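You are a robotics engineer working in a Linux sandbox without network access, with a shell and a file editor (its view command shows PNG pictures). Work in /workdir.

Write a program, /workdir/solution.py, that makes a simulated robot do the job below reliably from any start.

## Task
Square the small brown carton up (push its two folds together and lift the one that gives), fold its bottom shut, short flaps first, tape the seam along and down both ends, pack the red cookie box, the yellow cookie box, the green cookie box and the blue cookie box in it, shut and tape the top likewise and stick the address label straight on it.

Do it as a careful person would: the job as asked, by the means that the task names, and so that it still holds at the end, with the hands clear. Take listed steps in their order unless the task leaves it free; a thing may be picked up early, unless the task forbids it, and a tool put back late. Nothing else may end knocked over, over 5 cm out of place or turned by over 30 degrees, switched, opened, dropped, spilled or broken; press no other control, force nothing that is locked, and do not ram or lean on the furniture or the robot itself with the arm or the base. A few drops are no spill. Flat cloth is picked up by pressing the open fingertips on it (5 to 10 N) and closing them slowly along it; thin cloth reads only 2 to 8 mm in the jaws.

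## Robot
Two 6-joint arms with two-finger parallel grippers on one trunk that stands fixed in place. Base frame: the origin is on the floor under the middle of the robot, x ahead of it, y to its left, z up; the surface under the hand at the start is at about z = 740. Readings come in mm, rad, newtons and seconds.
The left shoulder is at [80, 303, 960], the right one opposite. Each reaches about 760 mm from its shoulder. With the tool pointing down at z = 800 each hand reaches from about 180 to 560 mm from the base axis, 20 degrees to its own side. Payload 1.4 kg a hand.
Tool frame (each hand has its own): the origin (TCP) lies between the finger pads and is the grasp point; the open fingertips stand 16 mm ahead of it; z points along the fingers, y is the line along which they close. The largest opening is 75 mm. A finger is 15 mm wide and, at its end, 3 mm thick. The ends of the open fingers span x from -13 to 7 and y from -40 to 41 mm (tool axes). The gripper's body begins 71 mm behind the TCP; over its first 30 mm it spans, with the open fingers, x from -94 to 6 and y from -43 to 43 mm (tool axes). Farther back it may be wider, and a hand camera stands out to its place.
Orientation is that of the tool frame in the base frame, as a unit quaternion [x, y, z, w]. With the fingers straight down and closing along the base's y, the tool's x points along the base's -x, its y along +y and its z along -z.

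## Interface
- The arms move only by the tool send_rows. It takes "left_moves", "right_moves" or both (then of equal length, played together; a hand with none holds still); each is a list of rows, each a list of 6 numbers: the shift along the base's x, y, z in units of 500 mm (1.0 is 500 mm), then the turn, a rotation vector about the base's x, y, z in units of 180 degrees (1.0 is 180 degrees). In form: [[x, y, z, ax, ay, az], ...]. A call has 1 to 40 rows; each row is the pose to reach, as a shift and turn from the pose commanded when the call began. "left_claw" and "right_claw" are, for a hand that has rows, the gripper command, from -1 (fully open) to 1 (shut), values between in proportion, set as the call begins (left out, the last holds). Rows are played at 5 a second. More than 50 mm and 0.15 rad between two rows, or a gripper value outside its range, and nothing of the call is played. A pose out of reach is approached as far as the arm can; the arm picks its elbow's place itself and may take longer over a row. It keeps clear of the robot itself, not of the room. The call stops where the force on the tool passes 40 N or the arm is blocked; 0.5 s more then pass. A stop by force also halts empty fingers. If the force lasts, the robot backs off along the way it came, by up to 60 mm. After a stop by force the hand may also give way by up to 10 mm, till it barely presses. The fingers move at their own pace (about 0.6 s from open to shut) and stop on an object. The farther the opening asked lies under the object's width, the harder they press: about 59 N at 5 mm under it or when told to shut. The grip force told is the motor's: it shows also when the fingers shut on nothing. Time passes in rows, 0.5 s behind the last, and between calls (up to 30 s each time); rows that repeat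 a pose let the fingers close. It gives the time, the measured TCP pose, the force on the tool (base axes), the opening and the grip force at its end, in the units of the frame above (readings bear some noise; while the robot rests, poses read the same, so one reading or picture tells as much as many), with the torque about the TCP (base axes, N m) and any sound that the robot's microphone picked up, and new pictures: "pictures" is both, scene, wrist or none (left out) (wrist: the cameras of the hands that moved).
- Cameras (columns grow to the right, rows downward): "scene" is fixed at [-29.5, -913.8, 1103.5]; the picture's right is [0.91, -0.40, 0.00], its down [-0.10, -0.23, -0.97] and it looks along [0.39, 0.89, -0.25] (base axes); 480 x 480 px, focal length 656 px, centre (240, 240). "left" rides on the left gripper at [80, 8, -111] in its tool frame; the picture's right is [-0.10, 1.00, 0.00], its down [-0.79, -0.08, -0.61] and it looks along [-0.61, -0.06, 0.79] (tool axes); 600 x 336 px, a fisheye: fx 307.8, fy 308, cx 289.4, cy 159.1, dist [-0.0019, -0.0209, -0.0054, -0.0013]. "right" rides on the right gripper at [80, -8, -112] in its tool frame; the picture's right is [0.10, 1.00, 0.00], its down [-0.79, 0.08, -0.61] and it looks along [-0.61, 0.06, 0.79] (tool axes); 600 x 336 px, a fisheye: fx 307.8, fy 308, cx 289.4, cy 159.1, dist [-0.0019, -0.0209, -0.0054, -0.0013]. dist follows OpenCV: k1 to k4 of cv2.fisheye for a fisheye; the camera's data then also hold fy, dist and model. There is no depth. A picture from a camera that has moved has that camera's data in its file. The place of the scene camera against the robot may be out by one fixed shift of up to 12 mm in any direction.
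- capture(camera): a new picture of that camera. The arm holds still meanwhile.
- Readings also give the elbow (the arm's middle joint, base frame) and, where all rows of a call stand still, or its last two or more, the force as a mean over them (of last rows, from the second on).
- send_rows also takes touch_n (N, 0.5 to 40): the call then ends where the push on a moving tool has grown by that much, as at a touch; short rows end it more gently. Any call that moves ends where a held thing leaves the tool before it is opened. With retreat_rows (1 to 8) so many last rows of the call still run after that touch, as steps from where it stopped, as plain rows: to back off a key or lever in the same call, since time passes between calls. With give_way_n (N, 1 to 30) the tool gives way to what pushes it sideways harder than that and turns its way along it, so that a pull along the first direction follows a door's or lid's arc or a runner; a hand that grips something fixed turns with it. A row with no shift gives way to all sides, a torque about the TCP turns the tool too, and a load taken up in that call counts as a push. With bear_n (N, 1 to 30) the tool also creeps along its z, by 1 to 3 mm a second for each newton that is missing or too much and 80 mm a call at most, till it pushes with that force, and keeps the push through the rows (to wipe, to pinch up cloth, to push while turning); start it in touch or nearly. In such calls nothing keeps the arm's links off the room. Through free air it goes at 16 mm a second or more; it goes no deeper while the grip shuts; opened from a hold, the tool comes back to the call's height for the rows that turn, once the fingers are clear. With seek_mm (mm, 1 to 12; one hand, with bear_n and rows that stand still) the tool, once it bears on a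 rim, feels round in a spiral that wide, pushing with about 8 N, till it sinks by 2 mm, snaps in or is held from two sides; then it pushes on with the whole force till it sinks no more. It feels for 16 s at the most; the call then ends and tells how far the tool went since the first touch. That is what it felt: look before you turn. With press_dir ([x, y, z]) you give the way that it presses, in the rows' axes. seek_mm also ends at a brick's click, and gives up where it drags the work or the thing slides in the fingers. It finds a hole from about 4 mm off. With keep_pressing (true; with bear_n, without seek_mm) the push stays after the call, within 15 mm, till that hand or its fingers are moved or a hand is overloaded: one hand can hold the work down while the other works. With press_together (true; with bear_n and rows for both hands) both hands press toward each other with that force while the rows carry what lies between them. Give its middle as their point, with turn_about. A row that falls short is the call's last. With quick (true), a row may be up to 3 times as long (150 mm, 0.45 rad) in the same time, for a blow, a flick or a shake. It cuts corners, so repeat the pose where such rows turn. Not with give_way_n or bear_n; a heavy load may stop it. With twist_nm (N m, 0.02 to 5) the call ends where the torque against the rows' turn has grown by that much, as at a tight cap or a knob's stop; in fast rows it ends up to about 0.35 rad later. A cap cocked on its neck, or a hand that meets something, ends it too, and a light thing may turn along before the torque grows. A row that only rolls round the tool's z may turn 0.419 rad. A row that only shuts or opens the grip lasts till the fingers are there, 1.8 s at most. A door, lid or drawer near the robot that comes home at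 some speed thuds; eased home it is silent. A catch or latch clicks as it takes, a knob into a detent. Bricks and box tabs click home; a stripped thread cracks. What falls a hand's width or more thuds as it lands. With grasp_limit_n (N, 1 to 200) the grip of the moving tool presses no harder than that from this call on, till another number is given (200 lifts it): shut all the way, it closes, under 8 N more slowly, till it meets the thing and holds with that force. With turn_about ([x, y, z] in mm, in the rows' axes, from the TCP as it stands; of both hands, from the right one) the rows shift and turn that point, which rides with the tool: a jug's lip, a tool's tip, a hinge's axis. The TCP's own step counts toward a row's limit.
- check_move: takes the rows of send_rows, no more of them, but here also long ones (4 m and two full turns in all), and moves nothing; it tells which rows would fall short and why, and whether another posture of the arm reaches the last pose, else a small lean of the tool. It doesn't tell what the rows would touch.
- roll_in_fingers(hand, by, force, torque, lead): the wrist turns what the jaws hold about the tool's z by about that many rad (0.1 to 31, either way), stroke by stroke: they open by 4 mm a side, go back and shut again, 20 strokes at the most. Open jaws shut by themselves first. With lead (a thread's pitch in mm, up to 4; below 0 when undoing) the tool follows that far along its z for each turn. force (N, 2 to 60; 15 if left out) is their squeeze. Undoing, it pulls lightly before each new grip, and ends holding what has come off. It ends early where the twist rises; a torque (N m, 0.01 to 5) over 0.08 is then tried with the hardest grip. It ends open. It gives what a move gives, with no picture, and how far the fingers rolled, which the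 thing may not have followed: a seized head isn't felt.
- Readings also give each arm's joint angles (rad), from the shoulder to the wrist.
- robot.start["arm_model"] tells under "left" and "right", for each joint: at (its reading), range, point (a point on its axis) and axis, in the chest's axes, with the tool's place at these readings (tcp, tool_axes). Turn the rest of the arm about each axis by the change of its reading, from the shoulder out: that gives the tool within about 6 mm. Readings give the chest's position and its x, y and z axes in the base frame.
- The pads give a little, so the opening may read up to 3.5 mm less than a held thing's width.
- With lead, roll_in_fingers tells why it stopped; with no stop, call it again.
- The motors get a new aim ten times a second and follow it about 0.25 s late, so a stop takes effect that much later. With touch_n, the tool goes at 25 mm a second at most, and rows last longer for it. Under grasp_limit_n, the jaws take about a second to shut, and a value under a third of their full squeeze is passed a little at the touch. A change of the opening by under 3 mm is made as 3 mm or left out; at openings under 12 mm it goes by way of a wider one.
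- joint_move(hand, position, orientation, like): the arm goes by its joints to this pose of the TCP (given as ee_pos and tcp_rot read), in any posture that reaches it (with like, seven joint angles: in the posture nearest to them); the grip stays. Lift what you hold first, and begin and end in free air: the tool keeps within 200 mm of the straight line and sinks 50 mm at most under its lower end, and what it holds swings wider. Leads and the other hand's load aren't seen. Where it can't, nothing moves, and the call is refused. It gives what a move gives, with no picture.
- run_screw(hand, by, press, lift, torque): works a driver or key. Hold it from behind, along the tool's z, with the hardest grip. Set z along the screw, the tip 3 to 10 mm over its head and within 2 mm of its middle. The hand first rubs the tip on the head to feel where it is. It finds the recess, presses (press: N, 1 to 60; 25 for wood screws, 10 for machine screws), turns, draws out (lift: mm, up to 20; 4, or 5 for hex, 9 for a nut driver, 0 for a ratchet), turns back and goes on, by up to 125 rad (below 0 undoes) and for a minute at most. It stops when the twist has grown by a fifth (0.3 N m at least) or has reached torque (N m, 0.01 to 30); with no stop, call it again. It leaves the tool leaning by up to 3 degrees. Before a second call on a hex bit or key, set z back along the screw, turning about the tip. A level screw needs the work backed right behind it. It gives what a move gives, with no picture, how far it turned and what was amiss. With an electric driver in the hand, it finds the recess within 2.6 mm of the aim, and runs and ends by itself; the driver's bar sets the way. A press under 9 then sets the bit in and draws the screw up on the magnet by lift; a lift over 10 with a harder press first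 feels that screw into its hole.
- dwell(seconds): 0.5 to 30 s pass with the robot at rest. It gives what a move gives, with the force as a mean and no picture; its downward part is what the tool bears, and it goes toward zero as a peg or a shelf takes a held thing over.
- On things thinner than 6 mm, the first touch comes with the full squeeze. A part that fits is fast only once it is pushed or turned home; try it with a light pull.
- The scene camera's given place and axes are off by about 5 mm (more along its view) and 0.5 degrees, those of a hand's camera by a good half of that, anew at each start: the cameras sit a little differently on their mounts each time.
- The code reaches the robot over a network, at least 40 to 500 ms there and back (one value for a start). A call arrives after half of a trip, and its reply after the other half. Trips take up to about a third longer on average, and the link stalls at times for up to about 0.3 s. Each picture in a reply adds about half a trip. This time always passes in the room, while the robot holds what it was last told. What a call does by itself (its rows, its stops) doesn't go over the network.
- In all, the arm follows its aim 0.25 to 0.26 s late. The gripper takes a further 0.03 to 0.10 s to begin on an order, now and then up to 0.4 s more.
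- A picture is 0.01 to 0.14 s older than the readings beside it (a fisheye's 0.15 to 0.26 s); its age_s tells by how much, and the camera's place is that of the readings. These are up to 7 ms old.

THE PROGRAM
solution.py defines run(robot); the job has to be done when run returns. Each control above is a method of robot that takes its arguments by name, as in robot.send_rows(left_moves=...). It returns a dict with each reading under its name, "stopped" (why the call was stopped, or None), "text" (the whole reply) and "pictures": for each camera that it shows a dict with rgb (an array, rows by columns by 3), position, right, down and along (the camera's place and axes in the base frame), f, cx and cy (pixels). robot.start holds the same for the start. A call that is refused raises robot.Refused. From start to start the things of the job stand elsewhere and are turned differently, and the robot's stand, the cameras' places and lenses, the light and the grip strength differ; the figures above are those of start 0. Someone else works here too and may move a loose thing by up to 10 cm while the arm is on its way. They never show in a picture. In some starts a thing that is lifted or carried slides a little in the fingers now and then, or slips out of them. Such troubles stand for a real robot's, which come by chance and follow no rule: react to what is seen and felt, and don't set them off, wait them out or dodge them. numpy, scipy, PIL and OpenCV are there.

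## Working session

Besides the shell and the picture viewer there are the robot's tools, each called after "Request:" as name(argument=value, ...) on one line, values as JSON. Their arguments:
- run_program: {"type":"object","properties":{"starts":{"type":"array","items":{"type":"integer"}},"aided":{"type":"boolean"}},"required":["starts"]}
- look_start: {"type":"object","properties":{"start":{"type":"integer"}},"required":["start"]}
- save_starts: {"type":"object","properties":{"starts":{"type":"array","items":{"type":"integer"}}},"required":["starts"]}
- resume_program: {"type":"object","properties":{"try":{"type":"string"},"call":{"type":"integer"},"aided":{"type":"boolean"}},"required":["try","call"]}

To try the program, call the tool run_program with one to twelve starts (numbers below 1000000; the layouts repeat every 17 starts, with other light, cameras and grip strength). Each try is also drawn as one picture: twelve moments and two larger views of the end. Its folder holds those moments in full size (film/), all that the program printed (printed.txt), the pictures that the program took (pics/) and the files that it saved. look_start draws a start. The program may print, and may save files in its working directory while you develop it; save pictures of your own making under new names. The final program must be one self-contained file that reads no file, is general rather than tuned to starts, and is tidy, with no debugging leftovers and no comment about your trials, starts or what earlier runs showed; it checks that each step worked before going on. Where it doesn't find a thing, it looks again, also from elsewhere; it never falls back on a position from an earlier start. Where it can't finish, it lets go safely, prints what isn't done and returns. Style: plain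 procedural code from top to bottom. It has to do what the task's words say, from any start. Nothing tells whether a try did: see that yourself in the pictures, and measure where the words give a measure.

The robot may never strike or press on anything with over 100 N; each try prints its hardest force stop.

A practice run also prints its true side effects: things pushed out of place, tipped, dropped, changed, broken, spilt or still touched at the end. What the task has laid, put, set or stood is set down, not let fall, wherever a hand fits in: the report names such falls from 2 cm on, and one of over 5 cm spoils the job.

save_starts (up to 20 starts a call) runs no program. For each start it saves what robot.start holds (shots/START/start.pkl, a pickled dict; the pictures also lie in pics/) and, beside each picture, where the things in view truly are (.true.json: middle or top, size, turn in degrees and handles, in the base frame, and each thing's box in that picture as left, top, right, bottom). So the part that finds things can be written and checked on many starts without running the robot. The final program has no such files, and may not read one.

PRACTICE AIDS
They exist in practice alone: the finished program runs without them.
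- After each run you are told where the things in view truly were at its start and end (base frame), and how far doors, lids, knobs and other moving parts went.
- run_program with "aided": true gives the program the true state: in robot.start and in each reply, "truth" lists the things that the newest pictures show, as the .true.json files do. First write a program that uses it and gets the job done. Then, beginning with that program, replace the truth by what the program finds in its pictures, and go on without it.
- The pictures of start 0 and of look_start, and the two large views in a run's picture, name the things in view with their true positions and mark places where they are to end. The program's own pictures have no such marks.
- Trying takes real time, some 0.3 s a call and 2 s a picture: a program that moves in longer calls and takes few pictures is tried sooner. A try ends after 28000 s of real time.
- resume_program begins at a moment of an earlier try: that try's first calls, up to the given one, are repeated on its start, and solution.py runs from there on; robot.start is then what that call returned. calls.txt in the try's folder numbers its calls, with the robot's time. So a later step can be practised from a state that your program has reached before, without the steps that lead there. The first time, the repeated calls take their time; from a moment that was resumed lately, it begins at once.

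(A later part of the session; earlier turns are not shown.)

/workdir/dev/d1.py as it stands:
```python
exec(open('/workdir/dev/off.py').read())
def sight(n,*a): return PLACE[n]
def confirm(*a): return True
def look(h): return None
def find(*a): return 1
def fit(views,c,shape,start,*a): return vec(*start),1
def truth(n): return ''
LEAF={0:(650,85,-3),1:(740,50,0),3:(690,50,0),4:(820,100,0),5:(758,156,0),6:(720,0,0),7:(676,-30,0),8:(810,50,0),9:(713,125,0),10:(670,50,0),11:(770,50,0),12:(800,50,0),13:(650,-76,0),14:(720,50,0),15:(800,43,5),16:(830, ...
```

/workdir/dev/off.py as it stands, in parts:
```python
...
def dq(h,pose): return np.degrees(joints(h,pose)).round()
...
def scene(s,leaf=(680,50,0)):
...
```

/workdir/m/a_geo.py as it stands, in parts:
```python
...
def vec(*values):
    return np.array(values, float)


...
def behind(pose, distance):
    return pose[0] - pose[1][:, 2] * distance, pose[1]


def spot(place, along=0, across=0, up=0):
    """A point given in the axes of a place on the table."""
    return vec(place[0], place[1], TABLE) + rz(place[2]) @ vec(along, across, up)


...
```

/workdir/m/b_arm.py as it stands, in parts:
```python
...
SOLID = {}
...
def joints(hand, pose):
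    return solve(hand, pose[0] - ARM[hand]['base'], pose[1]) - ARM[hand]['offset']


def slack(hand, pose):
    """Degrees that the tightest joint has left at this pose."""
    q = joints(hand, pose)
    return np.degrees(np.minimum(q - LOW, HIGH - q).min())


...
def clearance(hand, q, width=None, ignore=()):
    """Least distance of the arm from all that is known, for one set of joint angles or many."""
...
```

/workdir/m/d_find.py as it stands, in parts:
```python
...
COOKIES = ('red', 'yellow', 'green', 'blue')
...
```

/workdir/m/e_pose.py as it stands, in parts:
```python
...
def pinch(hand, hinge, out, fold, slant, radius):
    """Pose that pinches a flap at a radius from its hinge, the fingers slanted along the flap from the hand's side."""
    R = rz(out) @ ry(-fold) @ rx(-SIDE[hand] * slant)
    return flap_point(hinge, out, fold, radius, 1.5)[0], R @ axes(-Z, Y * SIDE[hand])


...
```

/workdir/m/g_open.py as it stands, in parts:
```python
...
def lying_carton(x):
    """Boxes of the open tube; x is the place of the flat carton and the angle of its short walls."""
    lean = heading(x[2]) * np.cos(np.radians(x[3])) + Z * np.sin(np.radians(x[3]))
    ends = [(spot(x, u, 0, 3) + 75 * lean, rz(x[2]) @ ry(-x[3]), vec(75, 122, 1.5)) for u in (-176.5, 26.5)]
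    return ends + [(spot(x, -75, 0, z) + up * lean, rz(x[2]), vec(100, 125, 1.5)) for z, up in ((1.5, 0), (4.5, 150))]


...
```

Request:
run_program(starts=[0,5,7,10], aided=true)

```text
start 0: the program ran to its end; ended at 209 s after 106 calls; force stops 0; side effects: post carton back bottom is still touched; picture: runs/097_start0/film.png
truly, at the start (base frame, mm): small brown carton middle [350.0, 84.0, 741.0], turned -99.0 degrees; red cookie box middle [305.0, 311.0, 759.0], turned -77.0 degrees; small brown carton inside top [306.0, 91.0, 818.0], turned -99.0 degrees; yellow cookie box middle [413.0, 425.0, 759.0], turned -144.0 degrees; green cookie box middle [437.0, 292.0, 759.0], turned -54.0 degrees; blue cookie box middle [534.0, 454.0, 759.0], turned 179.0 degrees; address label middle [371.0, -434.0, 815.0], turned -90.0 degrees; small brown carton back bottom flap middle [239.0, -50.0, 750.0], turned to 0.0 degrees (shut 90.0, open 0.0); small brown carton back wall middle [326.0, -64.0, 750.0], turned to 178.0 degrees (shut 90.0, open 0.0); small brown carton right wall middle [322.0, -89.0, 744.0], turned to 2.0 degrees (shut 90.0, open 0.0); small brown carton front bottom flap middle [263.0, 98.0, 741.0], turned to 0.0 degrees (shut 90.0, open 0.0); small brown carton left bottom flap middle [271.0, 122.0, 748.0], turned to 0.0 degrees (shut 90.0, open 0.0); small brown carton left wall middle [354.0, 108.0, 748.0], turned to 2.0 degrees (shut 90.0, open 0.0); small brown carton back top flap middle [413.0, -78.0, 750.0], turned to 0.0 degrees (shut 90.0, open 0.0); small brown carton right top flap middle [405.0, -103.0, 744.0], turned to -0.0 degrees (shut 90.0, open 0.0); small brown carton front top flap middle [437.0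, 70.0, 741.0], turned to 0.0 degrees (shut 90.0, open 0.0)
truly, at the end (base frame, mm): small brown carton middle [383.0, 47.0, 741.0], turned -91.0 degrees; red cookie box middle [305.0, 311.0, 759.0], turned -77.0 degrees; small brown carton inside top [339.0, 48.0, 818.0], turned -91.0 degrees; yellow cookie box middle [413.0, 425.0, 759.0], turned -144.0 degrees; green cookie box middle [339.0, 488.0, 759.0], turned 20.0 degrees; blue cookie box middle [534.0, 454.0, 759.0], turned 179.0 degrees; address label middle [371.0, -434.0, 815.0], turned -90.0 degrees; small brown carton back bottom flap middle [294.0, -31.0, 872.0], turned to 0.3 degrees (shut 90.0, open 0.0); small brown carton right bottom flap middle [296.0, -93.0, 806.0], turned to -0.0 degrees (shut 90.0, open 0.0); small brown carton back wall middle [382.0, -33.0, 872.0], turned to 122.2 degrees (shut 90.0, open 0.0); small brown carton left wall middle [385.0, 108.0, 808.0], turned to 57.8 degrees (shut 90.0, open 0.0); small brown carton right wall middle [380.0, -95.0, 806.0], turned to 57.8 degrees (shut 90.0, open 0.0); small brown carton left bottom flap middle [300.0, 110.0, 808.0], turned to 0.0 degrees (shut 90.0, open 0.0); small brown carton left top flap middle [469.0, 106.0, 808.0], turned to 0.0 degrees (shut 90.0, open 0.0); small brown carton front bottom flap middle [295.0, 49.0, 742.0], turned to 1.1 degrees (shut 90.0, open 0.0); small brown carton back top flap middle [469.0, -35.0, 872.0], turned to 0.0 degrees (shut 90.0, open 0.0)
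truly, parts that move: small brown carton back bottom flap turns from 90 (shut) to 0 (open) degrees: 0 at the start, 0 to 0.3 on the way, 0.3 at the end; small brown carton back wall turns from 90 (shut) to 0 (open) degrees: 178 at the start, 53.8 to 178 on the way, 122.2 at the end; small brown carton right wall turns from 90 (shut) to 0 (open) degrees: 2 at the start, 2 to 126.2 on the way, 57.8 at the end; small brown carton front bottom flap turns from 90 (shut) to 0 (open) degrees: 0 at the start, 0 to 1.2 on the way, 1.1 at the end; small brown carton left bottom flap turns from 90 (shut) to 0 (open) degrees: 0 at the start, 0 to 0 on the way, 0 at the end; small brown carton left wall turns from 90 (shut) to 0 (open) degrees: 2 at the start, 2 to 126.2 on the way, 57.8 at the end; small brown carton back top flap turns from 90 (shut) to 0 (open) degrees: 0 at the start, 0 to 0 on the way, 0 at the end; small brown carton right top flap turns from 90 (shut) to 0 (open) degrees: -0 at the start, -0 to -0 on the way, -0 at the end
FAIL 3 # 106 a move was stopped (out of reach)

start 5: the program ran to its end; ended at 229 s after 123 calls; force stops 0; side effects: none; picture: runs/097_start5/film.png
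truly, at the start (base frame, mm): small brown carton middle [377.0, 119.0, 741.0], turned -64.0 degrees; red cookie box middle [331.0, 358.0, 759.0], turned 132.0 degrees; small brown carton inside top [337.0, 100.0, 818.0], turned -64.0 degrees; yellow cookie box middle [512.0, 396.0, 759.0], turned -14.0 degrees; green cookie box middle [354.0, 485.0, 759.0], turned 62.0 degrees; blue cookie box middle [575.0, 224.0, 759.0], turned 159.0 degrees; address label middle [606.0, -375.0, 815.0], turned -100.0 degrees; small brown carton back bottom flap middle [362.0, -54.0, 750.0], turned to 0.0 degrees (shut 90.0, open 0.0); small brown carton front bottom flap middle [297.0, 81.0, 741.0], turned to 0.0 degrees (shut 90.0, open 0.0); small brown carton left bottom flap middle [290.0, 105.0, 748.0], turned to 0.0 degrees (shut 90.0, open 0.0); small brown carton back wall middle [442.0, -16.0, 750.0], turned to 178.0 degrees (shut 90.0, open 0.0); small brown carton left wall middle [366.0, 141.0, 748.0], turned to 2.0 degrees (shut 90.0, open 0.0); small brown carton back top flap middle [521.0, 22.0, 750.0], turned to 0.0 degrees (shut 90.0, open 0.0); red tape gun middle [371.0, -275.0, 769.0], turned 11.0 degrees; small brown carton front top flap middle [456.0, 157.0, 741.0], turned to 0.0 degrees (shut 90.0, open 0.0); small brown carton left top flap middle [442.0, 178.0, 748.0], turned to 0.0 degrees (shut 90.0, open 0.0)
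truly, at the end (base frame, mm): small brown carton middle [475.0, 69.0, 741.0], turned -101.0 degrees; red cookie box middle [331.0, 358.0, 759.0], turned 132.0 degrees; small brown carton inside top [431.0, 78.0, 818.0], turned -101.0 degrees; yellow cookie box middle [512.0, 396.0, 759.0], turned -14.0 degrees; green cookie box middle [354.0, 485.0, 759.0], turned 62.0 degrees; address label middle [606.0, -375.0, 815.0], turned -100.0 degrees; small brown carton back bottom flap middle [368.0, -21.0, 847.0], turned to 1.6 degrees (shut 90.0, open 0.0); small brown carton right bottom flap middle [362.0, -67.0, 794.0], turned to 0.1 degrees (shut 90.0, open 0.0); small brown carton back wall middle [454.0, -37.0, 848.0], turned to 136.5 degrees (shut 90.0, open 0.0); small brown carton right wall middle [445.0, -84.0, 794.0], turned to 43.5 degrees (shut 90.0, open 0.0); small brown carton left bottom flap middle [400.0, 131.0, 796.0], turned to -0.7 degrees (shut 90.0, open 0.0); small brown carton left wall middle [483.0, 115.0, 796.0], turned to 43.5 degrees (shut 90.0, open 0.0); small brown carton front bottom flap middle [388.0, 86.0, 742.0], turned to 1.3 degrees (shut 90.0, open 0.0); small brown carton back top flap middle [540.0, -54.0, 848.0], turned to 0.3 degrees (shut 90.0, open 0.0); small brown carton right top flap middle [528.0, -99.0, 794.0], turned to 0.1 degrees (shut 90.0, open 0.0); small brown carton left top flap middle [566.0, 99.0, 796.0], turned to 0.1 degrees (shut 90.0, open 0.0)
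truly, parts that move: small brown carton back bottom flap turns from 90 (shut) to 0 (open) degrees: 0 at the start, 0 to 2.2 on the way, 1.6 at the end; small brown carton front bottom flap turns from 90 (shut) to 0 (open) degrees: 0 at the start, 0 to 1.6 on the way, 1.3 at the end; small brown carton left bottom flap turns from 90 (shut) to 0 (open) degrees: 0 at the start, -1 to 0 on the way, -0.7 at the end; small brown carton back wall turns from 90 (shut) to 0 (open) degrees: 178 at the start, 51.6 to 178 on the way, 136.5 at the end; small brown carton left wall turns from 90 (shut) to 0 (open) degrees: 2 at the start, 2 to 128.4 on the way, 43.5 at the end; small brown carton back top flap turns from 90 (shut) to 0 (open) degrees: 0 at the start, 0 to 0.3 on the way, 0.3 at the end; small brown carton front top flap turns from 90 (shut) to 0 (open) degrees: 0 at the start, 0 to 0.4 on the way, 0.4 at the end; small brown carton left top flap turns from 90 (shut) to 0 (open) degrees: 0 at the start, 0 to 0.1 on the way, 0.1 at the end
FAIL 3 # 123 the fingers missed the flap

start 7: the program ran to its end; ended at 237 s after 119 calls; force stops 0; side effects: none; picture: runs/097_start7/film.png
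truly, at the start (base frame, mm): small brown carton middle [285.0, 96.0, 741.0], turned -95.0 degrees; red cookie box middle [230.0, 405.0, 759.0], turned -48.0 degrees; small brown carton inside top [241.0, 100.0, 818.0], turned -95.0 degrees; yellow cookie box middle [247.0, 292.0, 759.0], turned -172.0 degrees; green cookie box middle [467.0, 402.0, 759.0], turned 163.0 degrees; blue cookie box middle [483.0, 228.0, 759.0], turned 123.0 degrees; address label middle [501.0, -419.0, 815.0], turned -78.0 degrees; small brown carton back wall middle [272.0, -54.0, 750.0], turned to 178.0 degrees (shut 90.0, open 0.0); small brown carton left wall middle [287.0, 121.0, 748.0], turned to 2.0 degrees (shut 90.0, open 0.0); small brown carton back bottom flap middle [184.0, -46.0, 750.0], turned to 0.0 degrees (shut 90.0, open 0.0); small brown carton front bottom flap middle [197.0, 103.0, 741.0], turned to 0.0 degrees (shut 90.0, open 0.0); small brown carton left bottom flap middle [203.0, 128.0, 748.0], turned to 0.0 degrees (shut 90.0, open 0.0); small brown carton back top flap middle [359.0, -61.0, 750.0], turned to 0.0 degrees (shut 90.0, open 0.0); small brown carton front top flap middle [373.0, 88.0, 741.0], turned to 0.0 degrees (shut 90.0, open 0.0); small brown carton left top flap middle [371.0, 113.0, 748.0], turned to 0.0 degrees (shut 90.0, open 0.0); red tape gun middle [357.0, -254.0, 769.0], turned 12.0 degrees
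truly, at the end (base frame, mm): red cookie box middle [230.0, 405.0, 759.0], turned -48.0 degrees; small brown carton inside top [404.0, 60.0, 818.0], turned -102.0 degrees; yellow cookie box middle [367.0, 452.0, 759.0], turned -132.0 degrees; green cookie box middle [467.0, 402.0, 759.0], turned 163.0 degrees; blue cookie box middle [474.0, 521.0, 759.0], turned 162.0 degrees; address label middle [501.0, -419.0, 815.0], turned -78.0 degrees; small brown carton back bottom flap middle [342.0, -27.0, 858.0], turned to 1.2 degrees (shut 90.0, open 0.0); small brown carton right bottom flap middle [335.0, -79.0, 799.0], turned to -0.7 degrees (shut 90.0, open 0.0); small brown carton back wall middle [428.0, -45.0, 859.0], turned to 130.7 degrees (shut 90.0, open 0.0); small brown carton right wall middle [418.0, -96.0, 799.0], turned to 49.3 degrees (shut 90.0, open 0.0); small brown carton left bottom flap middle [376.0, 119.0, 801.0], turned to 0.0 degrees (shut 90.0, open 0.0); small brown carton left wall middle [458.0, 102.0, 801.0], turned to 49.3 degrees (shut 90.0, open 0.0); small brown carton front bottom flap middle [362.0, 69.0, 742.0], turned to 1.3 degrees (shut 90.0, open 0.0); small brown carton back top flap middle [515.0, -62.0, 858.0], turned to 0.1 degrees (shut 90.0, open 0.0); small brown carton right top flap middle [501.0, -113.0, 799.0], turned to 0.1 degrees (shut 90.0, open 0.0); small brown carton left top flap middle [541.0, 86.0, 801.0], turned to -0.0 degrees (shut 90.0, open 0.0)
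truly, parts that move: small brown carton back wall turns from 90 (shut) to 0 (open) degrees: 178 at the start, 47.1 to 178 on the way, 130.7 at the end; small brown carton left wall turns from 90 (shut) to 0 (open) degrees: 2 at the start, 2 to 132.9 on the way, 49.3 at the end; small brown carton back bottom flap turns from 90 (shut) to 0 (open) degrees: 0 at the start, 0 to 4 on the way, 1.2 at the end; small brown carton front bottom flap turns from 90 (shut) to 0 (open) degrees: 0 at the start, 0 to 1.7 on the way, 1.3 at the end; small brown carton left bottom flap turns from 90 (shut) to 0 (open) degrees: 0 at the start, 0 to 0 on the way, 0 at the end; small brown carton back top flap turns from 90 (shut) to 0 (open) degrees: 0 at the start, 0 to 0.1 on the way, 0.1 at the end; small brown carton front top flap turns from 90 (shut) to 0 (open) degrees: 0 at the start, 0 to 0 on the way, 0 at the end; small brown carton left top flap turns from 90 (shut) to 0 (open) degrees: 0 at the start, 0 to 0 on the way, -0 at the end
FAIL 3 # 119 the fingers missed the flap

start 10: the program ran to its end; ended at 228 s after 116 calls; force stops 0; side effects: none; picture: runs/097_start10/film.png
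truly, at the start (base frame, mm): small brown carton middle [260.0, 84.0, 741.0], turned -86.0 degrees; red cookie box middle [291.0, 331.0, 759.0], turned -126.0 degrees; small brown carton inside top [216.0, 81.0, 818.0], turned -86.0 degrees; yellow cookie box middle [413.0, 270.0, 759.0], turned 12.0 degrees; green cookie box middle [478.0, 423.0, 759.0], turned 8.0 degrees; blue cookie box middle [320.0, 503.0, 759.0], turned -155.0 degrees; address label middle [465.0, -407.0, 815.0], turned -97.0 degrees; small brown carton back wall middle [271.0, -65.0, 750.0], turned to 178.0 degrees (shut 90.0, open 0.0); small brown carton left wall middle [259.0, 110.0, 748.0], turned to 2.0 degrees (shut 90.0, open 0.0); small brown carton back top flap middle [359.0, -59.0, 750.0], turned to 0.0 degrees (shut 90.0, open 0.0); small brown carton back bottom flap middle [183.0, -71.0, 750.0], turned to 0.0 degrees (shut 90.0, open 0.0); small brown carton front top flap middle [348.0, 91.0, 741.0], turned to 0.0 degrees (shut 90.0, open 0.0); small brown carton left top flap middle [343.0, 116.0, 748.0], turned to 0.0 degrees (shut 90.0, open 0.0); small brown carton front bottom flap middle [173.0, 78.0, 741.0], turned to 0.0 degrees (shut 90.0, open 0.0); small brown carton left bottom flap middle [174.0, 103.0, 748.0], turned to 0.0 degrees (shut 90.0, open 0.0); red tape gun middle [339.0, -252.0, 769.0], turned 4.0 degrees
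truly, at the end (base frame, mm): small brown carton middle [379.0, 58.0, 741.0], turned -92.0 degrees; red cookie box middle [368.0, 413.0, 759.0], turned 173.0 degrees; small brown carton inside top [334.0, 59.0, 818.0], turned -92.0 degrees; yellow cookie box middle [440.0, 513.0, 759.0], turned -52.0 degrees; green cookie box middle [478.0, 423.0, 759.0], turned 8.0 degrees; blue cookie box middle [320.0, 503.0, 759.0], turned -155.0 degrees; address label middle [465.0, -407.0, 815.0], turned -97.0 degrees; small brown carton back bottom flap middle [289.0, -9.0, 878.0], turned to 0.1 degrees (shut 90.0, open 0.0); small brown carton left wall middle [381.0, 125.0, 810.0], turned to 62.4 degrees (shut 90.0, open 0.0); small brown carton left bottom flap middle [296.0, 127.0, 810.0], turned to 0.0 degrees (shut 90.0, open 0.0); small brown carton right bottom flap middle [290.0, -75.0, 809.0], turned to -0.0 degrees (shut 90.0, open 0.0); small brown carton left top flap middle [465.0, 122.0, 810.0], turned to 0.3 degrees (shut 90.0, open 0.0); small brown carton back wall middle [377.0, -11.0, 878.0], turned to 117.6 degrees (shut 90.0, open 0.0); small brown carton right wall middle [375.0, -78.0, 809.0], turned to 62.4 degrees (shut 90.0, open 0.0); small brown carton front bottom flap middle [291.0, 61.0, 742.0], turned to 0.0 degrees (shut 90.0, open 0.0); small brown carton back top flap middle [465.0, -14.0, 878.0], turned to 0.1 degrees (shut 90.0, open 0.0)
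truly, parts that move: small brown carton back wall turns from 90 (shut) to 0 (open) degrees: 178 at the start, 56.2 to 178 on the way, 117.6 at the end; small brown carton left wall turns from 90 (shut) to 0 (open) degrees: 2 at the start, 2 to 123.8 on the way, 62.4 at the end; small brown carton back top flap turns from 90 (shut) to 0 (open) degrees: 0 at the start, 0 to 0.1 on the way, 0.1 at the end; small brown carton back bottom flap turns from 90 (shut) to 0 (open) degrees: 0 at the start, 0 to 0.1 on the way, 0.1 at the end; small brown carton front top flap turns from 90 (shut) to 0 (open) degrees: 0 at the start, 0 to 0 on the way, 0 at the end; small brown carton left top flap turns from 90 (shut) to 0 (open) degrees: 0 at the start, 0 to 0.3 on the way, 0.3 at the end; small brown carton front bottom flap turns from 90 (shut) to 0 (open) degrees: 0 at the start, 0 to 0.1 on the way, 0 at the end; small brown carton left bottom flap turns from 90 (shut) to 0 (open) degrees: 0 at the start, 0 to 0 on the way, 0 at the end
FAIL 2 # 116 the carton did not stay open
```

```bash
cd /workdir && for s in 0 7; do sed -n '/== 2/,$p' runs/097_start$s/log.txt | cut -c1-130; done; for s in 5 10; do sed -n '/== 2/,$p' runs/097_start$s/log.txt | grep -E "\(7,|96|136|off|tube" | cut -c1-130; done
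```

```text
#84 == 2 squaring the carton up t 165 cpu 22
#86 flat [395.2 79.3 -89.7] 0.99 miss [57. 69.4 9.3]
#90 (7, 9) l d[-5 -4 1] F[-1 8 2] w0 r d[-4 4 0] F[0 -9 -1] w29 mid [394 82 751] y-90 th2
#91 (7, 15) l d[-5 -6 1] F[0 15 5] w0 r d[-4 6 2] F[-2 -14 0] w29 mid [395 82 751] y-90 th6
#92 (7, 19) l d[-5 -7 2] F[0 20 4] w0 r d[-4 7 2] F[0 -19 0] w29 mid [395 82 752] y-90 th6
#93 (14, 15) l d[-3 -5 1] F[-1 12 0] w0 r d[0 5 2] F[1 -13 0] w29 mid [395 84 760] y-89 th13
#94 (22, 9) l d[-1 -3 1] F[0 6 0] w0 r d[-5 0 -5] F[0 -8 0] w29 mid [392 86 768] y-90 th19
#95 (35, 7) l d[-1 -2 1] F[-1 6 1] w0 r d[-4 6 -3] F[0 -4 1] w28 mid [392 95 786] y-90 th34
#96 (48, 5) l d[0 -2 0] F[0 4 0] w0 r d[-3 4 -3] F[0 -4 1] w29 mid [392 106 799] y-90 th48
#97 60 l d[5 5 1] F[2 6 1] w0 r d[-6 6 -5] F[0 -2 0] w28 mid [392 70 808] y-91 th58
#98 72 l d[1 1 1] F[-1 3 0] w0 r d[-5 5 -3] F[1 -1 2] w29 mid [388 28 816] y-91 th72
#99 85 l d[3 21 0] F[-1 13 8] w0 r d[-6 -2 -9] F[-1 -3 3] w29 mid [388 24 816] y-92 th73
#100 96 l d[3 21 0] F[-1 14 9] w0 r d[-4 -1 -4] F[-1 -4 6] w29 mid [389 38 819] y-92 th85
#102 136 l d[-1 1 -1] F[0 0 -1] w0 r d[0 16 12] F[-2 0 3] w28 mid [386 97 804] y-90 th126
#103 off l d[-1 1 -1] F[-1 0 -2] w0 r d[0 0 -1] F[0 0 0] w28 mid [386 16 812] y-90 th65
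#105 tube [384.5 -41.5 -86.3 69.2] 0.47 miss [-1.5 -14.5 3.7]
#105 == 3 standing it bottom up t 203 cpu 23
#106 !  right hand out of reach, approached as far as the arm can: row 26 (row 26: the arm would meet the robot's body; short by 1
#106 low slack right 0.88 [76. 6. 174. -66. 133. -68.]
#106 FAIL a move was stopped (out of reach) ['stand_on_its_top', 'travel', 'go', 'move']
#95 == 2 squaring the carton up t 188 cpu 22
#97 flat [405.1 99.8 -92.2] 0.92 miss [126.6 78.5 2.8]
#101 (7, 9) l d[-6 -6 0] F[0 10 3] w0 r d[-2 4 1] F[-1 -10 -1] w29 th2
#102 (7, 15) l d[-6 -7 0] F[0 15 1] w0 r d[-1 5 3] F[0 -15 -2] w29 th2
#103 (7, 19) l d[-6 -8 0] F[2 19 4] w0 r d[-1 7 3] F[-2 -19 0] w29 th6
#104 (14, 15) l d[-5 -7 0] F[0 13 2] w0 r d[6 4 2] F[-1 -15 1] w29 th13
#105 (22, 9) l d[-5 -5 0] F[-1 6 1] w0 r d[4 0 -2] F[0 -8 0] w28 th20
#106 (35, 7) l d[-3 -3 0] F[0 6 0] w0 r d[3 9 2] F[0 -6 1] w28 th38
#107 (48, 5) l d[-4 -3 0] F[0 3 -1] w0 r d[1 6 0] F[1 -3 1] w29 th49
#108 60 l d[3 6 -1] F[2 5 2] w0 r d[-5 5 -5] F[1 0 1] w28 th56
#109 72 l d[1 3 -1] F[1 3 -1] w0 r d[-6 4 -5] F[0 -2 3] w28 th70
#110 85 l d[1 6 -1] F[0 4 -1] w0 r d[-3 0 -6] F[0 -3 3] w29 th80
#111 96 l d[1 6 -1] F[1 3 -1] w0 r d[-3 3 -4] F[0 -2 5] w28 th93
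#113 136 l d[0 -1 -1] F[0 -1 -1] w0 r d[-1 7 2] F[-3 0 2] w28 th133
#114 off l d[0 -1 -1] F[0 0 -1] w0 r d[0 -1 -2] F[1 1 0] w28 th74
#116 tube [399.2 -42.7 -90.6 74. ] 0.74 miss [-0.5 1.3 0.4]
#116 == 3 standing it bottom up t 227 cpu 22
#119 FAIL the fingers missed the flap ['stand_on_its_top']
#90 (7, 9) l d[-3 -5 2] F[1 8 1] w0 r d[0 5 1] F[0 -8 -1] w29 t2 th2
#91 (7, 15) l d[-8 -8 1] F[1 14 3] w0 r d[6 10 7] F[1 -12 0] w29 t3 th2
#92 (7, 19) l d[-11 -10 1] F[1 17 5] w0 r d[9 11 10] F[-1 -18 0] w29 t4 th2
#96 (48, 5) l d[-7 -1 2] F[-2 4 1] w0 r d[3 -18 -9] F[0 -8 2] w28 t18 th2
#105 (7, 9) l d[-4 -5 2] F[1 9 4] w0 r d[-1 5 2] F[-1 -9 0] w29 t2 th2
#106 (7, 15) l d[-7 -7 2] F[-1 14 2] w0 r d[3 8 4] F[1 -13 -1] w29 t0 th8
#107 (7, 22) l d[-10 -9 2] F[-1 22 4] w0 r d[10 12 11] F[1 -22 1] w29 t0 th10
#115 96 l d[6 23 1] F[-2 13 10] w0 r d[-3 -3 -4] F[0 -3 6] w29 t1 th83
#117 136 l d[-2 0 -2] F[0 0 -1] w0 r d[0 14 10] F[-2 -1 2] w28 t0 th128
#118 off l d[-2 0 -2] F[-1 -1 0] w0 r d[0 0 -1] F[0 1 -1] w28 t0 th68
#120 tube [419.1 -33.1 -88.2 67.7] 0.89 miss [0.8 0.9 0.8]
#101 (7, 9) l d[-7 -5 0] F[0 9 0] w0 r d[-3 5 1] F[-1 -9 -1] w29 th2
#102 (7, 15) l d[-7 -6 1] F[0 15 2] w0 r d[-1 7 4] F[1 -14 0] w29 th6
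#103 (7, 19) l d[-8 -8 1] F[0 20 2] w0 r d[-1 9 5] F[-1 -19 0] w29 th6
#111 96 l d[8 22 -2] F[-2 13 9] w0 r d[0 3 5] F[-1 -3 10] w28 th85
#113 136 l d[0 -2 -1] F[0 1 -2] w0 r d[5 16 15] F[-1 0 4] w28 th124
#114 off l d[0 -1 -1] F[0 -1 -2] w0 r d[0 0 -2] F[0 0 -1] w28 th62
#116 tube [369.1 -53.2 -89.2 72.2] 0.32 miss [-7.3 -36.3 2.8]
```

```bash
cd /workdir && sed -n '/^def main/,$p' runs/032*/solution.py | cut -c1-220 | head -40; cut -c1-150 runs/032*/printed.txt | tail -22 | head -16; cut -c1-150 runs/024*/printed.txt | tail -12
```

```text
def main():
    c0=V(350,87,740); a0=-100; c1=V(385,5,740); a1=-90
    def frame(th):
        s=np.clip((th-7)/63,0,1); a=a0+(a1-a0)*s; return c0+(c1-c0)*s,rz(a)@V(1,0,0),a
    def B(th):
        c,u,a=frame(th)
        t=np.radians(th); du=max(-3,(3-11*np.cos(t))/max(np.sin(t),.3))
        return c+100*u+3*Z+(u*np.cos(t)+Z*np.sin(t))*150+(du-12)*u-4*Z
    def right(th,h,f,dz=0):
        c,u,a=frame(th); b=B(th)
        return bearing('right',*tip(b-dz*Z,ori(a+90,12,30)),[(b,-h*u-f*Z)])
    def left(th,F):
        c,u,a=frame(th); A=c-100*u
        return bearing('left',*tip(A-3*u-2*Z,ori(a+90,8,-35)),[(A,F*u)])
    for th,h,f,F in ((14,12,1,12),(22,9,1.5,10),(35,7,2,8),(50,5,2.5,5),(70,4,3,4),(85,3,5,3),(96,3,10,3)):
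        go(left=left(th,F),right=right(th,h,f,5*(th>90)),hold=1,step=8); cs('cmd %d'%th)
    c,u,a=frame(90); A=c-100*u
    path(left=[tip(A-50*u+Z*70,ori(0,8,-35)),tip(A-150*u+Z*170,ori(0,20,-35))],hold=1); cs('left off')
    for th,h,f in ((108,1.5,8),(120,1,6),(135,1,4),(139,1,4)):
        go(right=right(th,h,f,4),hold=1,step=10); cs('cmd %d'%th)
    path(right=[right(th,0,0) for th in (135,120,105,92)]+[tip(B(92)+40*u+25*Z,ori(0,12,30))],step=10); cs()
    mid,a=centre(); mid[2]=832; print(mid,a)
    jgo(**SQ(mid+Z*40,a,45,155),left_claw=-.6,right_claw=-.6); cs()
    seq([SQ(mid,a,45,125)],hold=1,pictures='scene'); rep()
    F=9
    seq([SQ(mid,a,45,103,f) for f in (0,F)],hold=2,step=8); rep()
    for dz in (15,40):
        seq([SQ(mid+Z*dz,a,45,103,F)],hold=1,step=10); rep()
    m2=V(350,5,905)
    seq([SQ(m2,-90,30,103,F)],hold=1,step=15,pictures='scene'); rep()
    seq([SQ(m2,-90,p,103,F) for p in (15,0,-15,-30,-45)],hold=2,step=15,astep=.08,pictures='scene'); rep()
    m2[2]=860
    seq([SQ(m2,-90,-45,103,F)],hold=2,step=8,pictures='scene'); rep()
    seq([SQ(m2,-90,-45,103,1),SQ(m2,-90,-45,135)],hold=2,step=8,pictures='scene'); cs(); print(centre())
#21 cmd 135 c [382, 5, 741] y-89 t0 th=135 
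#22 cmd 139 c [382, 6, 741] y-89 t0 th=135 
#23  c [382, 4, 741] y-89 t0 th=83.2 
[382.5  -4.5 832. ] -88.58905917961727
#24  c [382, 4, 741] y-89 t0 th=83.2 
 l [380.9 125.4 835.6] F[-0.7  0.6  1.9] r [ 387.2 -135.4  836.4] F[ 0.2 -1.4  0.3]
#25  c [382, 4, 741] y-89 t0 th=83.2 
 l [378.9 101.  835.8] F[0.3 8.7 0.6] r [ 383.2 -109.7  835.6] F[-0.1 -7.8  0. ]
#26  c [395, -4, 746] y-89 t3 th=88.1 
 l [377.8 100.9 847.2] F[ 1.2  9.  -1.8] r [ 383.4 -109.6  846.6] F[ 0.8 -9.2 -0.4]
#27  c [395, -4, 746] y-89 t3 th=88.1 
 l [378.3 100.6 873.6] F[ 0.7  6.7 -1.7] r [ 380.7 -109.5  869.2] F[ 0.  -6.7 -1.9]
#28  c [395, 0, 742] y-91 t0 th=88.1 
 l [339.4 101.3 908.4] F[-0.2  0.2 -1.1] r [339.  -90.4 909.6] F[ 0.1  0.6 -0.9]
#29  c [361, 8, 741] y-92 t0 th=85 
 l [351.   97.6 915.2] F[-1.1 -1.2  1. ] r [356.7 -84.3 927.8] F[-0.9 -0.7  3.6]
#22 cmd 120 c [337, 90, 741] y-98 t0 th=121.5 Fb=1 
#23 r at [333.5  75.1 847. ] err [4.6 1.4 9. ] [ 1.3 -0.8 -0. ] F [-1.  -1.5  1.3] op 27.8
#23 cmd 135 c [337, 91, 741] y-98 t0 th=135 Fb=1 
#24 r at [346.6 101.6 844.2] err [14.5 13.5 34.3] [ 4.9 -2.9 -0.3] F [-1.3 -3.5  7.6] op 27.6
#24 cmd 150 c [349, 120, 741] y-97 t0 th=135 Fb=1 
#25 cmd 135 c [344, 115, 741] y-98 t0 th=129.7 Fb=1 
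#26 cmd 120 c [344, 116, 741] y-98 t0 th=113.7 Fb=1 
#27 cmd 105 c [344, 116, 741] y-98 t0 th=98.8 Fb=1 Lb=1 
#28 cmd 90 c [344, 116, 741] y-98 t0 th=86.2 Lb=1 Lt=1 
#29 cmd 80 c [344, 116, 741] y-98 t0 th=86.1 Lb=1 Lt=1 
#30  c [344, 116, 741] y-98 t0 th=86.1 Lb=1 Lt=1 
calls 30
```

```bash
cd /workdir && cat > /tmp/a.py <<'E'
exec(open('/workdir/dev/d1.py').read())
scene(0,LEAF[0])
for c in COOKIES: del SOLID[c]
res=[]
for x in (385,):
 for y in (-55,-15,25,65):
  for yaw in (-120,-105,-90,-75):
   place=vec(x,y,yaw); SOLID['flat']=lying_carton((*place,83))
   for slant in (15,26,35,45,55):
    for along in (-25,0,25,50):
     for lean in (74,80):
      hinge=spot(place,150*np.cos(np.radians(83))-75-along,-50,152)
      P=pinch('right',hinge,yaw+90,lean,slant,54); B=behind(P,48/np.cos(np.radians(slant)))
      q=np.array([joints('right',p) for p in (P,behind(P,20),B)])
      sl=min(slack('right',p) for p in (P,B))
      if sl<3: continue
      names=list(SOLID)+['arm']
      tr=clearance('right',q,60,[n for n in names if n!='trunk']).min()
      keep=SOLID['flat']; SOLID['flat']=keep[:3]; fl=clearance('right',q,60,[n for n in names if n!='flat']).min(); SOLID['flat']=keep
      res.append((round(min(sl*2,tr,fl*2)),y,yaw,slant,along,lean,round(sl),round(tr),round(fl),dq('right',B)))
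res.sort(key=lambda r:-r[0])
for r in res[:8]: print(*r)
print()
for r in [r for r in res if r[2]==-90][:10]: print(*r)
print()
for r in [r for r in res if r[2]==-105][:6]: print(*r)
E
tools/o
```

```text
22 -55 -120 15 50 74 11 26 25 [ 78.  63.  49.  77. 164.  14.]
19 -55 -120 15 25 74 13 19 45 [ 79.  57.  61.  75. 164.  18.]
11 -55 -120 15 0 74 14 11 56 [ 80.  52.  71.  73. 164.  21.]
10 -55 -120 26 50 74 14 10 31 [ 80.  42.  91.  21. 164. -20.]
10 -15 -120 26 50 74 14 10 31 [ 80.  51.  74.  31. 164. -18.]
10 25 -120 26 50 74 13 10 31 [ 81.  63.  51.  45. 165. -15.]
8 -55 -120 26 50 80 9 8 32 [ 80.  45.  94.   8. 169. -30.]
7 -15 -120 26 50 80 8 7 32 [ 81.  53.  78.  19. 170. -26.]

2 -55 -90 35 -25 74 3 2 46 [ 83.   0. 172. -63. 135. -67.]
2 -55 -90 45 25 74 5 2 10 [ 80.   7. 170. -74. 123. -71.]
2 -15 -90 45 0 74 8 2 31 [ 81.   9. 167. -73. 124. -71.]
2 -15 -90 55 25 74 4 2 7 [ 75.  12. 171. -84. 108. -74.]
2 25 -90 45 -25 74 11 2 36 [ 81.  11. 164. -71. 124. -71.]
2 25 -90 55 0 74 6 2 30 [ 76.  14. 168. -82. 110. -74.]
2 25 -90 55 25 74 9 2 7 [ 77.  16. 162. -79. 111. -73.]
2 65 -90 55 -25 74 8 2 24 [ 77.  15. 165. -80. 110. -73.]
2 65 -90 55 0 74 11 2 30 [ 78.  18. 159. -77. 112. -73.]
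2 65 -90 55 25 74 14 2 7 [ 79.  20. 153. -74. 113. -73.]

4 -55 -105 55 25 74 11 4 7 [ 81.  14. 164. -76. 129. -69.]
2 -55 -105 55 0 74 5 2 30 [ 82.  11. 170. -79. 130. -69.]
-1 -15 -105 55 -25 74 9 -1 24 [ 84.  13. 166. -77. 132. -68.]
-7 -15 -105 55 0 74 14 -7 30 [ 83.  16. 161. -74. 131. -69.]
-9 -15 -105 55 25 74 16 -9 7 [ 82.  19. 155. -72. 131. -69.]
-10 -55 -105 45 50 74 28 -10 0 [ 83.  20. 147. -58. 140. -65.]
```

```bash
cd /workdir && sed -i 's/for lean in (74,80)/for lean in (52,58,64)/; s/for yaw in (-120,-105,-90,-75)/for yaw in (-100,-90)/; s/r\[2\]==-105/r[5]==64/; s/(15,26,35,45,55)/(0,15,26,35,45)/' /tmp/a.py && tools/o
```

```text
50 25 -90 45 -25 52 25 50 44 [ 71. -14. 150. -19. 107. -53.]
48 -55 -90 45 50 52 24 50 26 [ 70. -15. 151. -19. 107. -53.]
46 -15 -90 45 25 52 27 46 32 [ 71. -11. 148. -20. 108. -52.]
45 -15 -90 45 0 52 22 53 46 [ 69. -18. 153. -18. 106. -53.]
42 -55 -90 35 0 52 23 42 55 [ 72. -19. 150.  -6. 116. -49.]
41 -55 -100 45 0 52 23 41 46 [ 72. -18. 152. -15. 117. -47.]
40 -55 -90 45 25 52 20 55 32 [ 68. -22. 155. -17. 104. -54.]
40 25 -90 45 0 52 30 40 46 [ 72.  -8. 145. -20. 109. -52.]

50 25 -90 45 -25 52 25 50 44 [ 71. -14. 150. -19. 107. -53.]
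48 -55 -90 45 50 52 24 50 26 [ 70. -15. 151. -19. 107. -53.]
46 -15 -90 45 25 52 27 46 32 [ 71. -11. 148. -20. 108. -52.]
45 -15 -90 45 0 52 22 53 46 [ 69. -18. 153. -18. 106. -53.]
42 -55 -90 35 0 52 23 42 55 [ 72. -19. 150.  -6. 116. -49.]
40 -55 -90 45 25 52 20 55 32 [ 68. -22. 155. -17. 104. -54.]
40 25 -90 45 0 52 30 40 46 [ 72.  -8. 145. -20. 109. -52.]
39 -15 -90 35 -25 52 27 39 53 [ 73. -15. 147.  -7. 117. -49.]
38 -15 -90 45 50 52 32 38 26 [ 73.  -6. 143. -20. 109. -51.]
37 65 -90 45 -25 52 33 37 44 [ 73.  -5. 142. -20. 109. -51.]

24 -15 -90 45 0 64 13 24 37 [ 76.  -9. 162. -43. 117. -61.]
21 -55 -90 35 -25 64 10 25 48 [ 78. -19. 165. -29. 127. -58.]
20 -55 -90 45 25 64 10 28 20 [ 75. -13. 165. -42. 116. -62.]
20 -55 -90 45 50 64 15 20 13 [ 77.  -6. 160. -43. 117. -61.]
19 -55 -100 45 -25 64 10 19 39 [ 79. -15. 165. -37. 129. -56.]
18 25 -90 45 -25 64 16 18 39 [ 77.  -5. 159. -44. 118. -61.]
```

```bash
cd /workdir && for r in 057 060 062; do echo "--- $r"; sed -n '/^def main/,$p' runs/$r*/solution.py | cut -c1-230 | head -32; done
```

```text
--- 057
def main():
    c=V(321,-6,914); a=-89
    short('right',c,a,75,75,S['aim']['left'][:2])
    if S['T']['c right bottom flap']['now']<70: return
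    def G(c,a,b,F=0):
        H=c+az(a+90)*76.5+az(a)*76
        p,R=flapP('right',H,a+90,b,50,50); return bearing('right',p,R,[(H,-F*Z)])
    g=G(c,a,0)
    jgo(right=(g[0]-g[1][:,2]*70,g[1]),right_claw=jaw(28)); go(right=g,hold=1); cs(); go(right=G(c,a,0,2),right_claw=1,hold=3); cs()
    claw('left',jaw(30),3); go(left=back('left',70)); cs()
    short('left',c,a,60,70,g[:2])
    snap('scene')
--- 060
def main():
    c=V(320,0,914); a=-90
    def G(c,a,b,F=0,ob=75,e=94,d=58):
        H=c+az(a+90)*76.5+az(a)*e
        p,R=flapP('right',H,a+90,b,ob,d); return bearing('right',p,R,[(H,-F*Z)])
    claw('right',jaw(24)); go(right=G(c,a,0),hold=1); claw('right',1,n=3); rep('right')
    for b in (25,55): go(right=G(c,a,b,2),hold=1,step=10); rep('right')
    go(left=up('left',95)); cs()
    jgo(left=tip(V(330,200,1020),ori(0,25)))
    c1=V(385,-50,914); a1=-155
    path(right=[G(c+(c1-c)*s,a+(a1-a)*s,55,0) for s in np.linspace(0,1,8)],hold=1,step=20,astep=.08); cs()
    c,a=cframe(); c[2]=914; n=az(a-90); u=az(a); hold=G(c,a,55)[:2]
    def P(x,r,off=0,M=0,up=0,w=75,roll=25):
        t,nn=foldtip(c+75*n-u*20+Z,n,x,r,off+3); t=t+Z*up
        R=ori(a+180,10,-roll); F=-M/r*nn
        return dict(left=bearing('left',*tip(t-w/2*R[:,1],R),[(t,F)]),right=bearing('right',*hold,[(hold[0],-F*V(1,1,0)-2*Z)]))
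    print([round(apart(P(x,50)['left'],hold,75,3)) for x in (0,30,60,90)],[round(marg('left',*P(x,50)['left'])) for x in (0,30,60,90)])
    jgo(left=P(0,45,off=20,up=60)['left'],left_claw=-1); go(**P(0,45,off=8),hold=1); rep('left')
    for x,r in ((5,47),(20,50),(35,54),(50,56),(70,54),(90,48)):
        go(**P(x,r,M=250),hold=1,step=6); rep('left')
    snap('scene')
    claw('right',jaw(12)); go(right=back('right',50)); rep('left')
    for roll,r in ((15,44),(7,40),(0,38)):
        L=P(90,r,M=250,roll=roll)['left']; t=L[0]+16*L[1][:,2]
        go(left=bearing('left',*L[:2],[(t,-Z*np.interp(roll,(0,25),(13,5)))]),hold=1,step=6); rep('left')
    call('dwell',seconds=20); cs(); snap('scene')
    go(left=up('left',80),step=10,hold=2); rep('left'); snap('scene')
--- 062
def main():
    c,a=cframe(); c[2]=915
    where=tracker('right',c,a)
    P,M=fold('left','right',where,-90,75,-20,90,250,lambda o,x: ori(o-90,15,-25))
    c,a=cframe(); c[2]=915
    go(right=G(c,a,80,2),step=8,hold=1); rep('right')
    call('dwell',seconds=10)
    go(right=G(c,a,62,0),step=8); claw('right',jaw(10)); go(right=back('right',50)); rep('left')
    go(left=P(45,55,off=10,up=50)['left'],step=12); cs()
    jgo(right=tip(V(350,-300,950),ori(20,25)),left=bar(c,a,50,25,90),left_claw=1); cs()
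    c,a=cframe(); c[2]=915
    print(gaps(bar(c,a,50,18,0),panels(c,a,90,90,90,90)))
    for h,F,b in ((55,0,28),(35,6,25),(15,8,20),(0,10,18),(0,13,18)):
        go(left=bar(c,a,50,b,h,F),hold=1,step=8); rep('left')
    snap('scene')
```

```bash
cd /workdir && for r in 059 065 066 069 087; do echo "--- $r"; sed -n '/^def main/,$p' runs/$r*/solution.py | cut -c1-250 | head -24; done
```

```text
--- 059
def main():
    c=V(321,-6,914); a=-89
    def G(c,a,b,F=0):
        H=c+az(a+90)*76.5+az(a)*76
        p,R=flapP('right',H,a+90,b,50,50); return bearing('right',p,R,[(H,-F*Z)])
    short('left',c,a,100,110,G(c,a,0)[:2],wait=10)
    def D(hh): return tip(c+Z*hh+az(a+90)*-25,ori(a+90,20))
    jgo(left=D(70),left_claw=-1); cs()
    for hh in (15,-2): go(left=D(hh),hold=1,step=10); rep('left')
    for b in (25,55): go(right=G(c,a,b,3),hold=1,step=10); rep('right')
    go(left=D(90)); cs()
    jgo(left=tip(V(330,200,1020),ori(-50,45)),left_claw=1)
    c1=V(380,-50,914); a1=-155
    path(right=[G(c+(c1-c)*s,a+(a1-a)*s,55,0) for s in np.linspace(0,1,8)],hold=1,step=20,astep=.08); cs()
    c,a=cframe(); c[2]=914; n=az(a-90)
    def Q(ang,r=55,off=5,M=0,b=65,up=0):
        t,nn=foldtip(c+75*n+az(a)*-20,n,ang,r,off); t=t+Z*up; F=-M/r*nn
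        return dict(left=bearing('left',*tip(t,ori(a+90,b)),[(t,F)]),right=bearing('right',*G(c,a,55)[:2],[(G(c,a,55)[0],-F*V(1,1,0)-3*Z)]))
    print([round(apart(Q(x)['left'],Q(x)['right'])) for x in (0,30,60,90)])
    jgo(left=Q(0,55,45,up=20)['left']); go(**Q(0,55,15),hold=1); rep('left')
    for x in (10,25,40,65,80,88):
        go(**Q(x,r=np.interp(x,(40,90),(55,45)),M=250),hold=1,step=8); rep('left')
    snap('scene')
--- 065
def main():
    c,a=S['ca']; m=az(a)
    def W(s,z,e,Fm=0,Fz=0): return gpose(c+m*s+Z*z,gunR(m,e),m*Fm+Z*Fz)
    def B(s,z,e,Fm=0,Fz=0,**k):
        go(right=W(s,z,e,Fm,Fz),left=pads(c,a,50,0,12,-Fm*.7),hold=1,step=6,**k); gr(c,a)
    ms('right',[W(-125,-30,e) for e in (60,65,70,75)]); ms('left',[pads(c,a,50,h) for h in (0,60)])
    go(left=bar(c,a,50,0,80)); jgo(left=pads(c,a,50,65),left_claw=jaw(70))
    for h,F in ((38,4),(20,9),(0,12)): go(left=pads(c,a,50,h,F),hold=1,step=8); rep('left')
    c,a=cframe(); c[2]=918; m=az(a); S['ca']=c,a
    B(-130,-30,68)
    for F in (0,3,5): B(-114.5,-30,68,F)
    for z in (-15,0): B(-114.5,z,62,5,3)
    for x in (30,60,90):
        cx,sx=np.cos(rad(x)),np.sin(rad(x)); B(-103-11.5*cx,11.5*sx,55,5*cx+3*sx,-5*sx+3*cx)
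    for s in (-75,-45): B(s,11.5,55,3,-6)
    snap('scene','right','left'); gr(c,a)
--- 066
def main():
    c0,a=S['ca']; c,a=inside(); c[2]=918; m=az(a); print(c0,c)
    def W(s,z,e,Fm=0,Fz=0): return gpose(c+m*s+Z*z,gunR(m,e),m*Fm+Z*Fz)
    def B(s,z,e,Fm=0,Fz=0,hold=1,**k):
        go(right=W(s,z,e,Fm,Fz),left=pads(c0,a,50,0,12,-Fm),hold=hold,step=4,**k); gr(c,a,'F%d z%d'%(Fm,z))
    for F in (4,6,8,10):
        B(-125,-35,68); B(-114.5,-35,66,F,hold=8); B(-114.5,-22,66,F)
        if 'heard' in S['last']: break
    for z in (-12,0): B(-114.5,z,62,5,0)
    for x in (30,60,90):
        cx,sx=np.cos(rad(x)),np.sin(rad(x)); B(-103-11.5*cx,11.5*sx,55,5*cx,-5*sx)
    B(-85,11.5,55,0,-6)
    snap('scene')
--- 069
def main():
    c,a=inside(); c[2]=916; m=az(a); n=az(a-90)
    def W(s,z,e,Fm=0,Fz=0): return gpose(c+m*s+Z*z,gunR(m,e),m*Fm+Z*Fz)
    hp=S['aim']['left'][:2]; t=hp[0]+16*hp[1][:,2]
    def B(s,z,e,Fm=0,Fz=0,hold=1,**k):
        go(right=W(s,z,e,Fm,Fz),left=bearing('left',*hp,[(t,-10*Z-.7*Fm*m)]),hold=hold,step=5,**k); gr(c,a,'')
    B(98,11.5,45,0,-1.5); B(110,8,45,0,-.5); B(117,-3,45); B(117,-14,42); B(114.5,-14,40,-4)
    for z,e in ((-30,38),(-45,36),(-58,36)): B(114.5,z,e,-4,0)
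    snap('scene')
    for e in (43,50,57,64,71):
        B(114.5,-58,e,-4,0,hold=4)
        if 'snap' in str(S['last'].get('heard')): break
    B(114.5,-58,e); B(135,-58,e); snap('scene')
--- 087
def main():
    def Q(c,a,half,phi,F=0): return {h:sq(h,c,a,half,phi,F) for h in HANDS}
    def st(phi=0,k=0):
        T=S['T']; w=V(*T['c back wall']['centre']); d=w-V(*T['c back top flap']['centre']); o=''
        print(S['n'],phi,w,round(np.degrees(np.arctan2(d[0],d[2]))),end=' | '); return w-k*unit(d)+V(0,76.5,0)
    c=st(0,20)
    jgo(**Q(c+70*Z,0,120,-60),left_claw=1,right_claw=1)
    for (p0,p1),z in zip([(-60,120),(120,-60),(120,-60),(-60,120)],(812,845,812,845)):
        seq([Q(c+60*Z,0,100,x) for x in ((p0,) if (p0,z) in ((-60,812),(120,845)) else (p1,30,p0))]); go(**Q(c,0,92,p0)); go(**Q(c,0,78,p0),step=6,hold=1); go(**Q(c,0,76,p0,8),step=3,hold=3)
        c2=V(385,0,903)
        for phi in np.linspace(p0,p1,5): go(**Q(c2,0,76,phi,8),step=12,astep=.08,hold=1,pictures='scene'); st(phi)
        c2[2]=z; go(**Q(c2,0,76,p1,8),step=8,hold=1); go(**Q(c2,0,92,p1),step=8,pictures='scene'); c=st(0,20); print()
```

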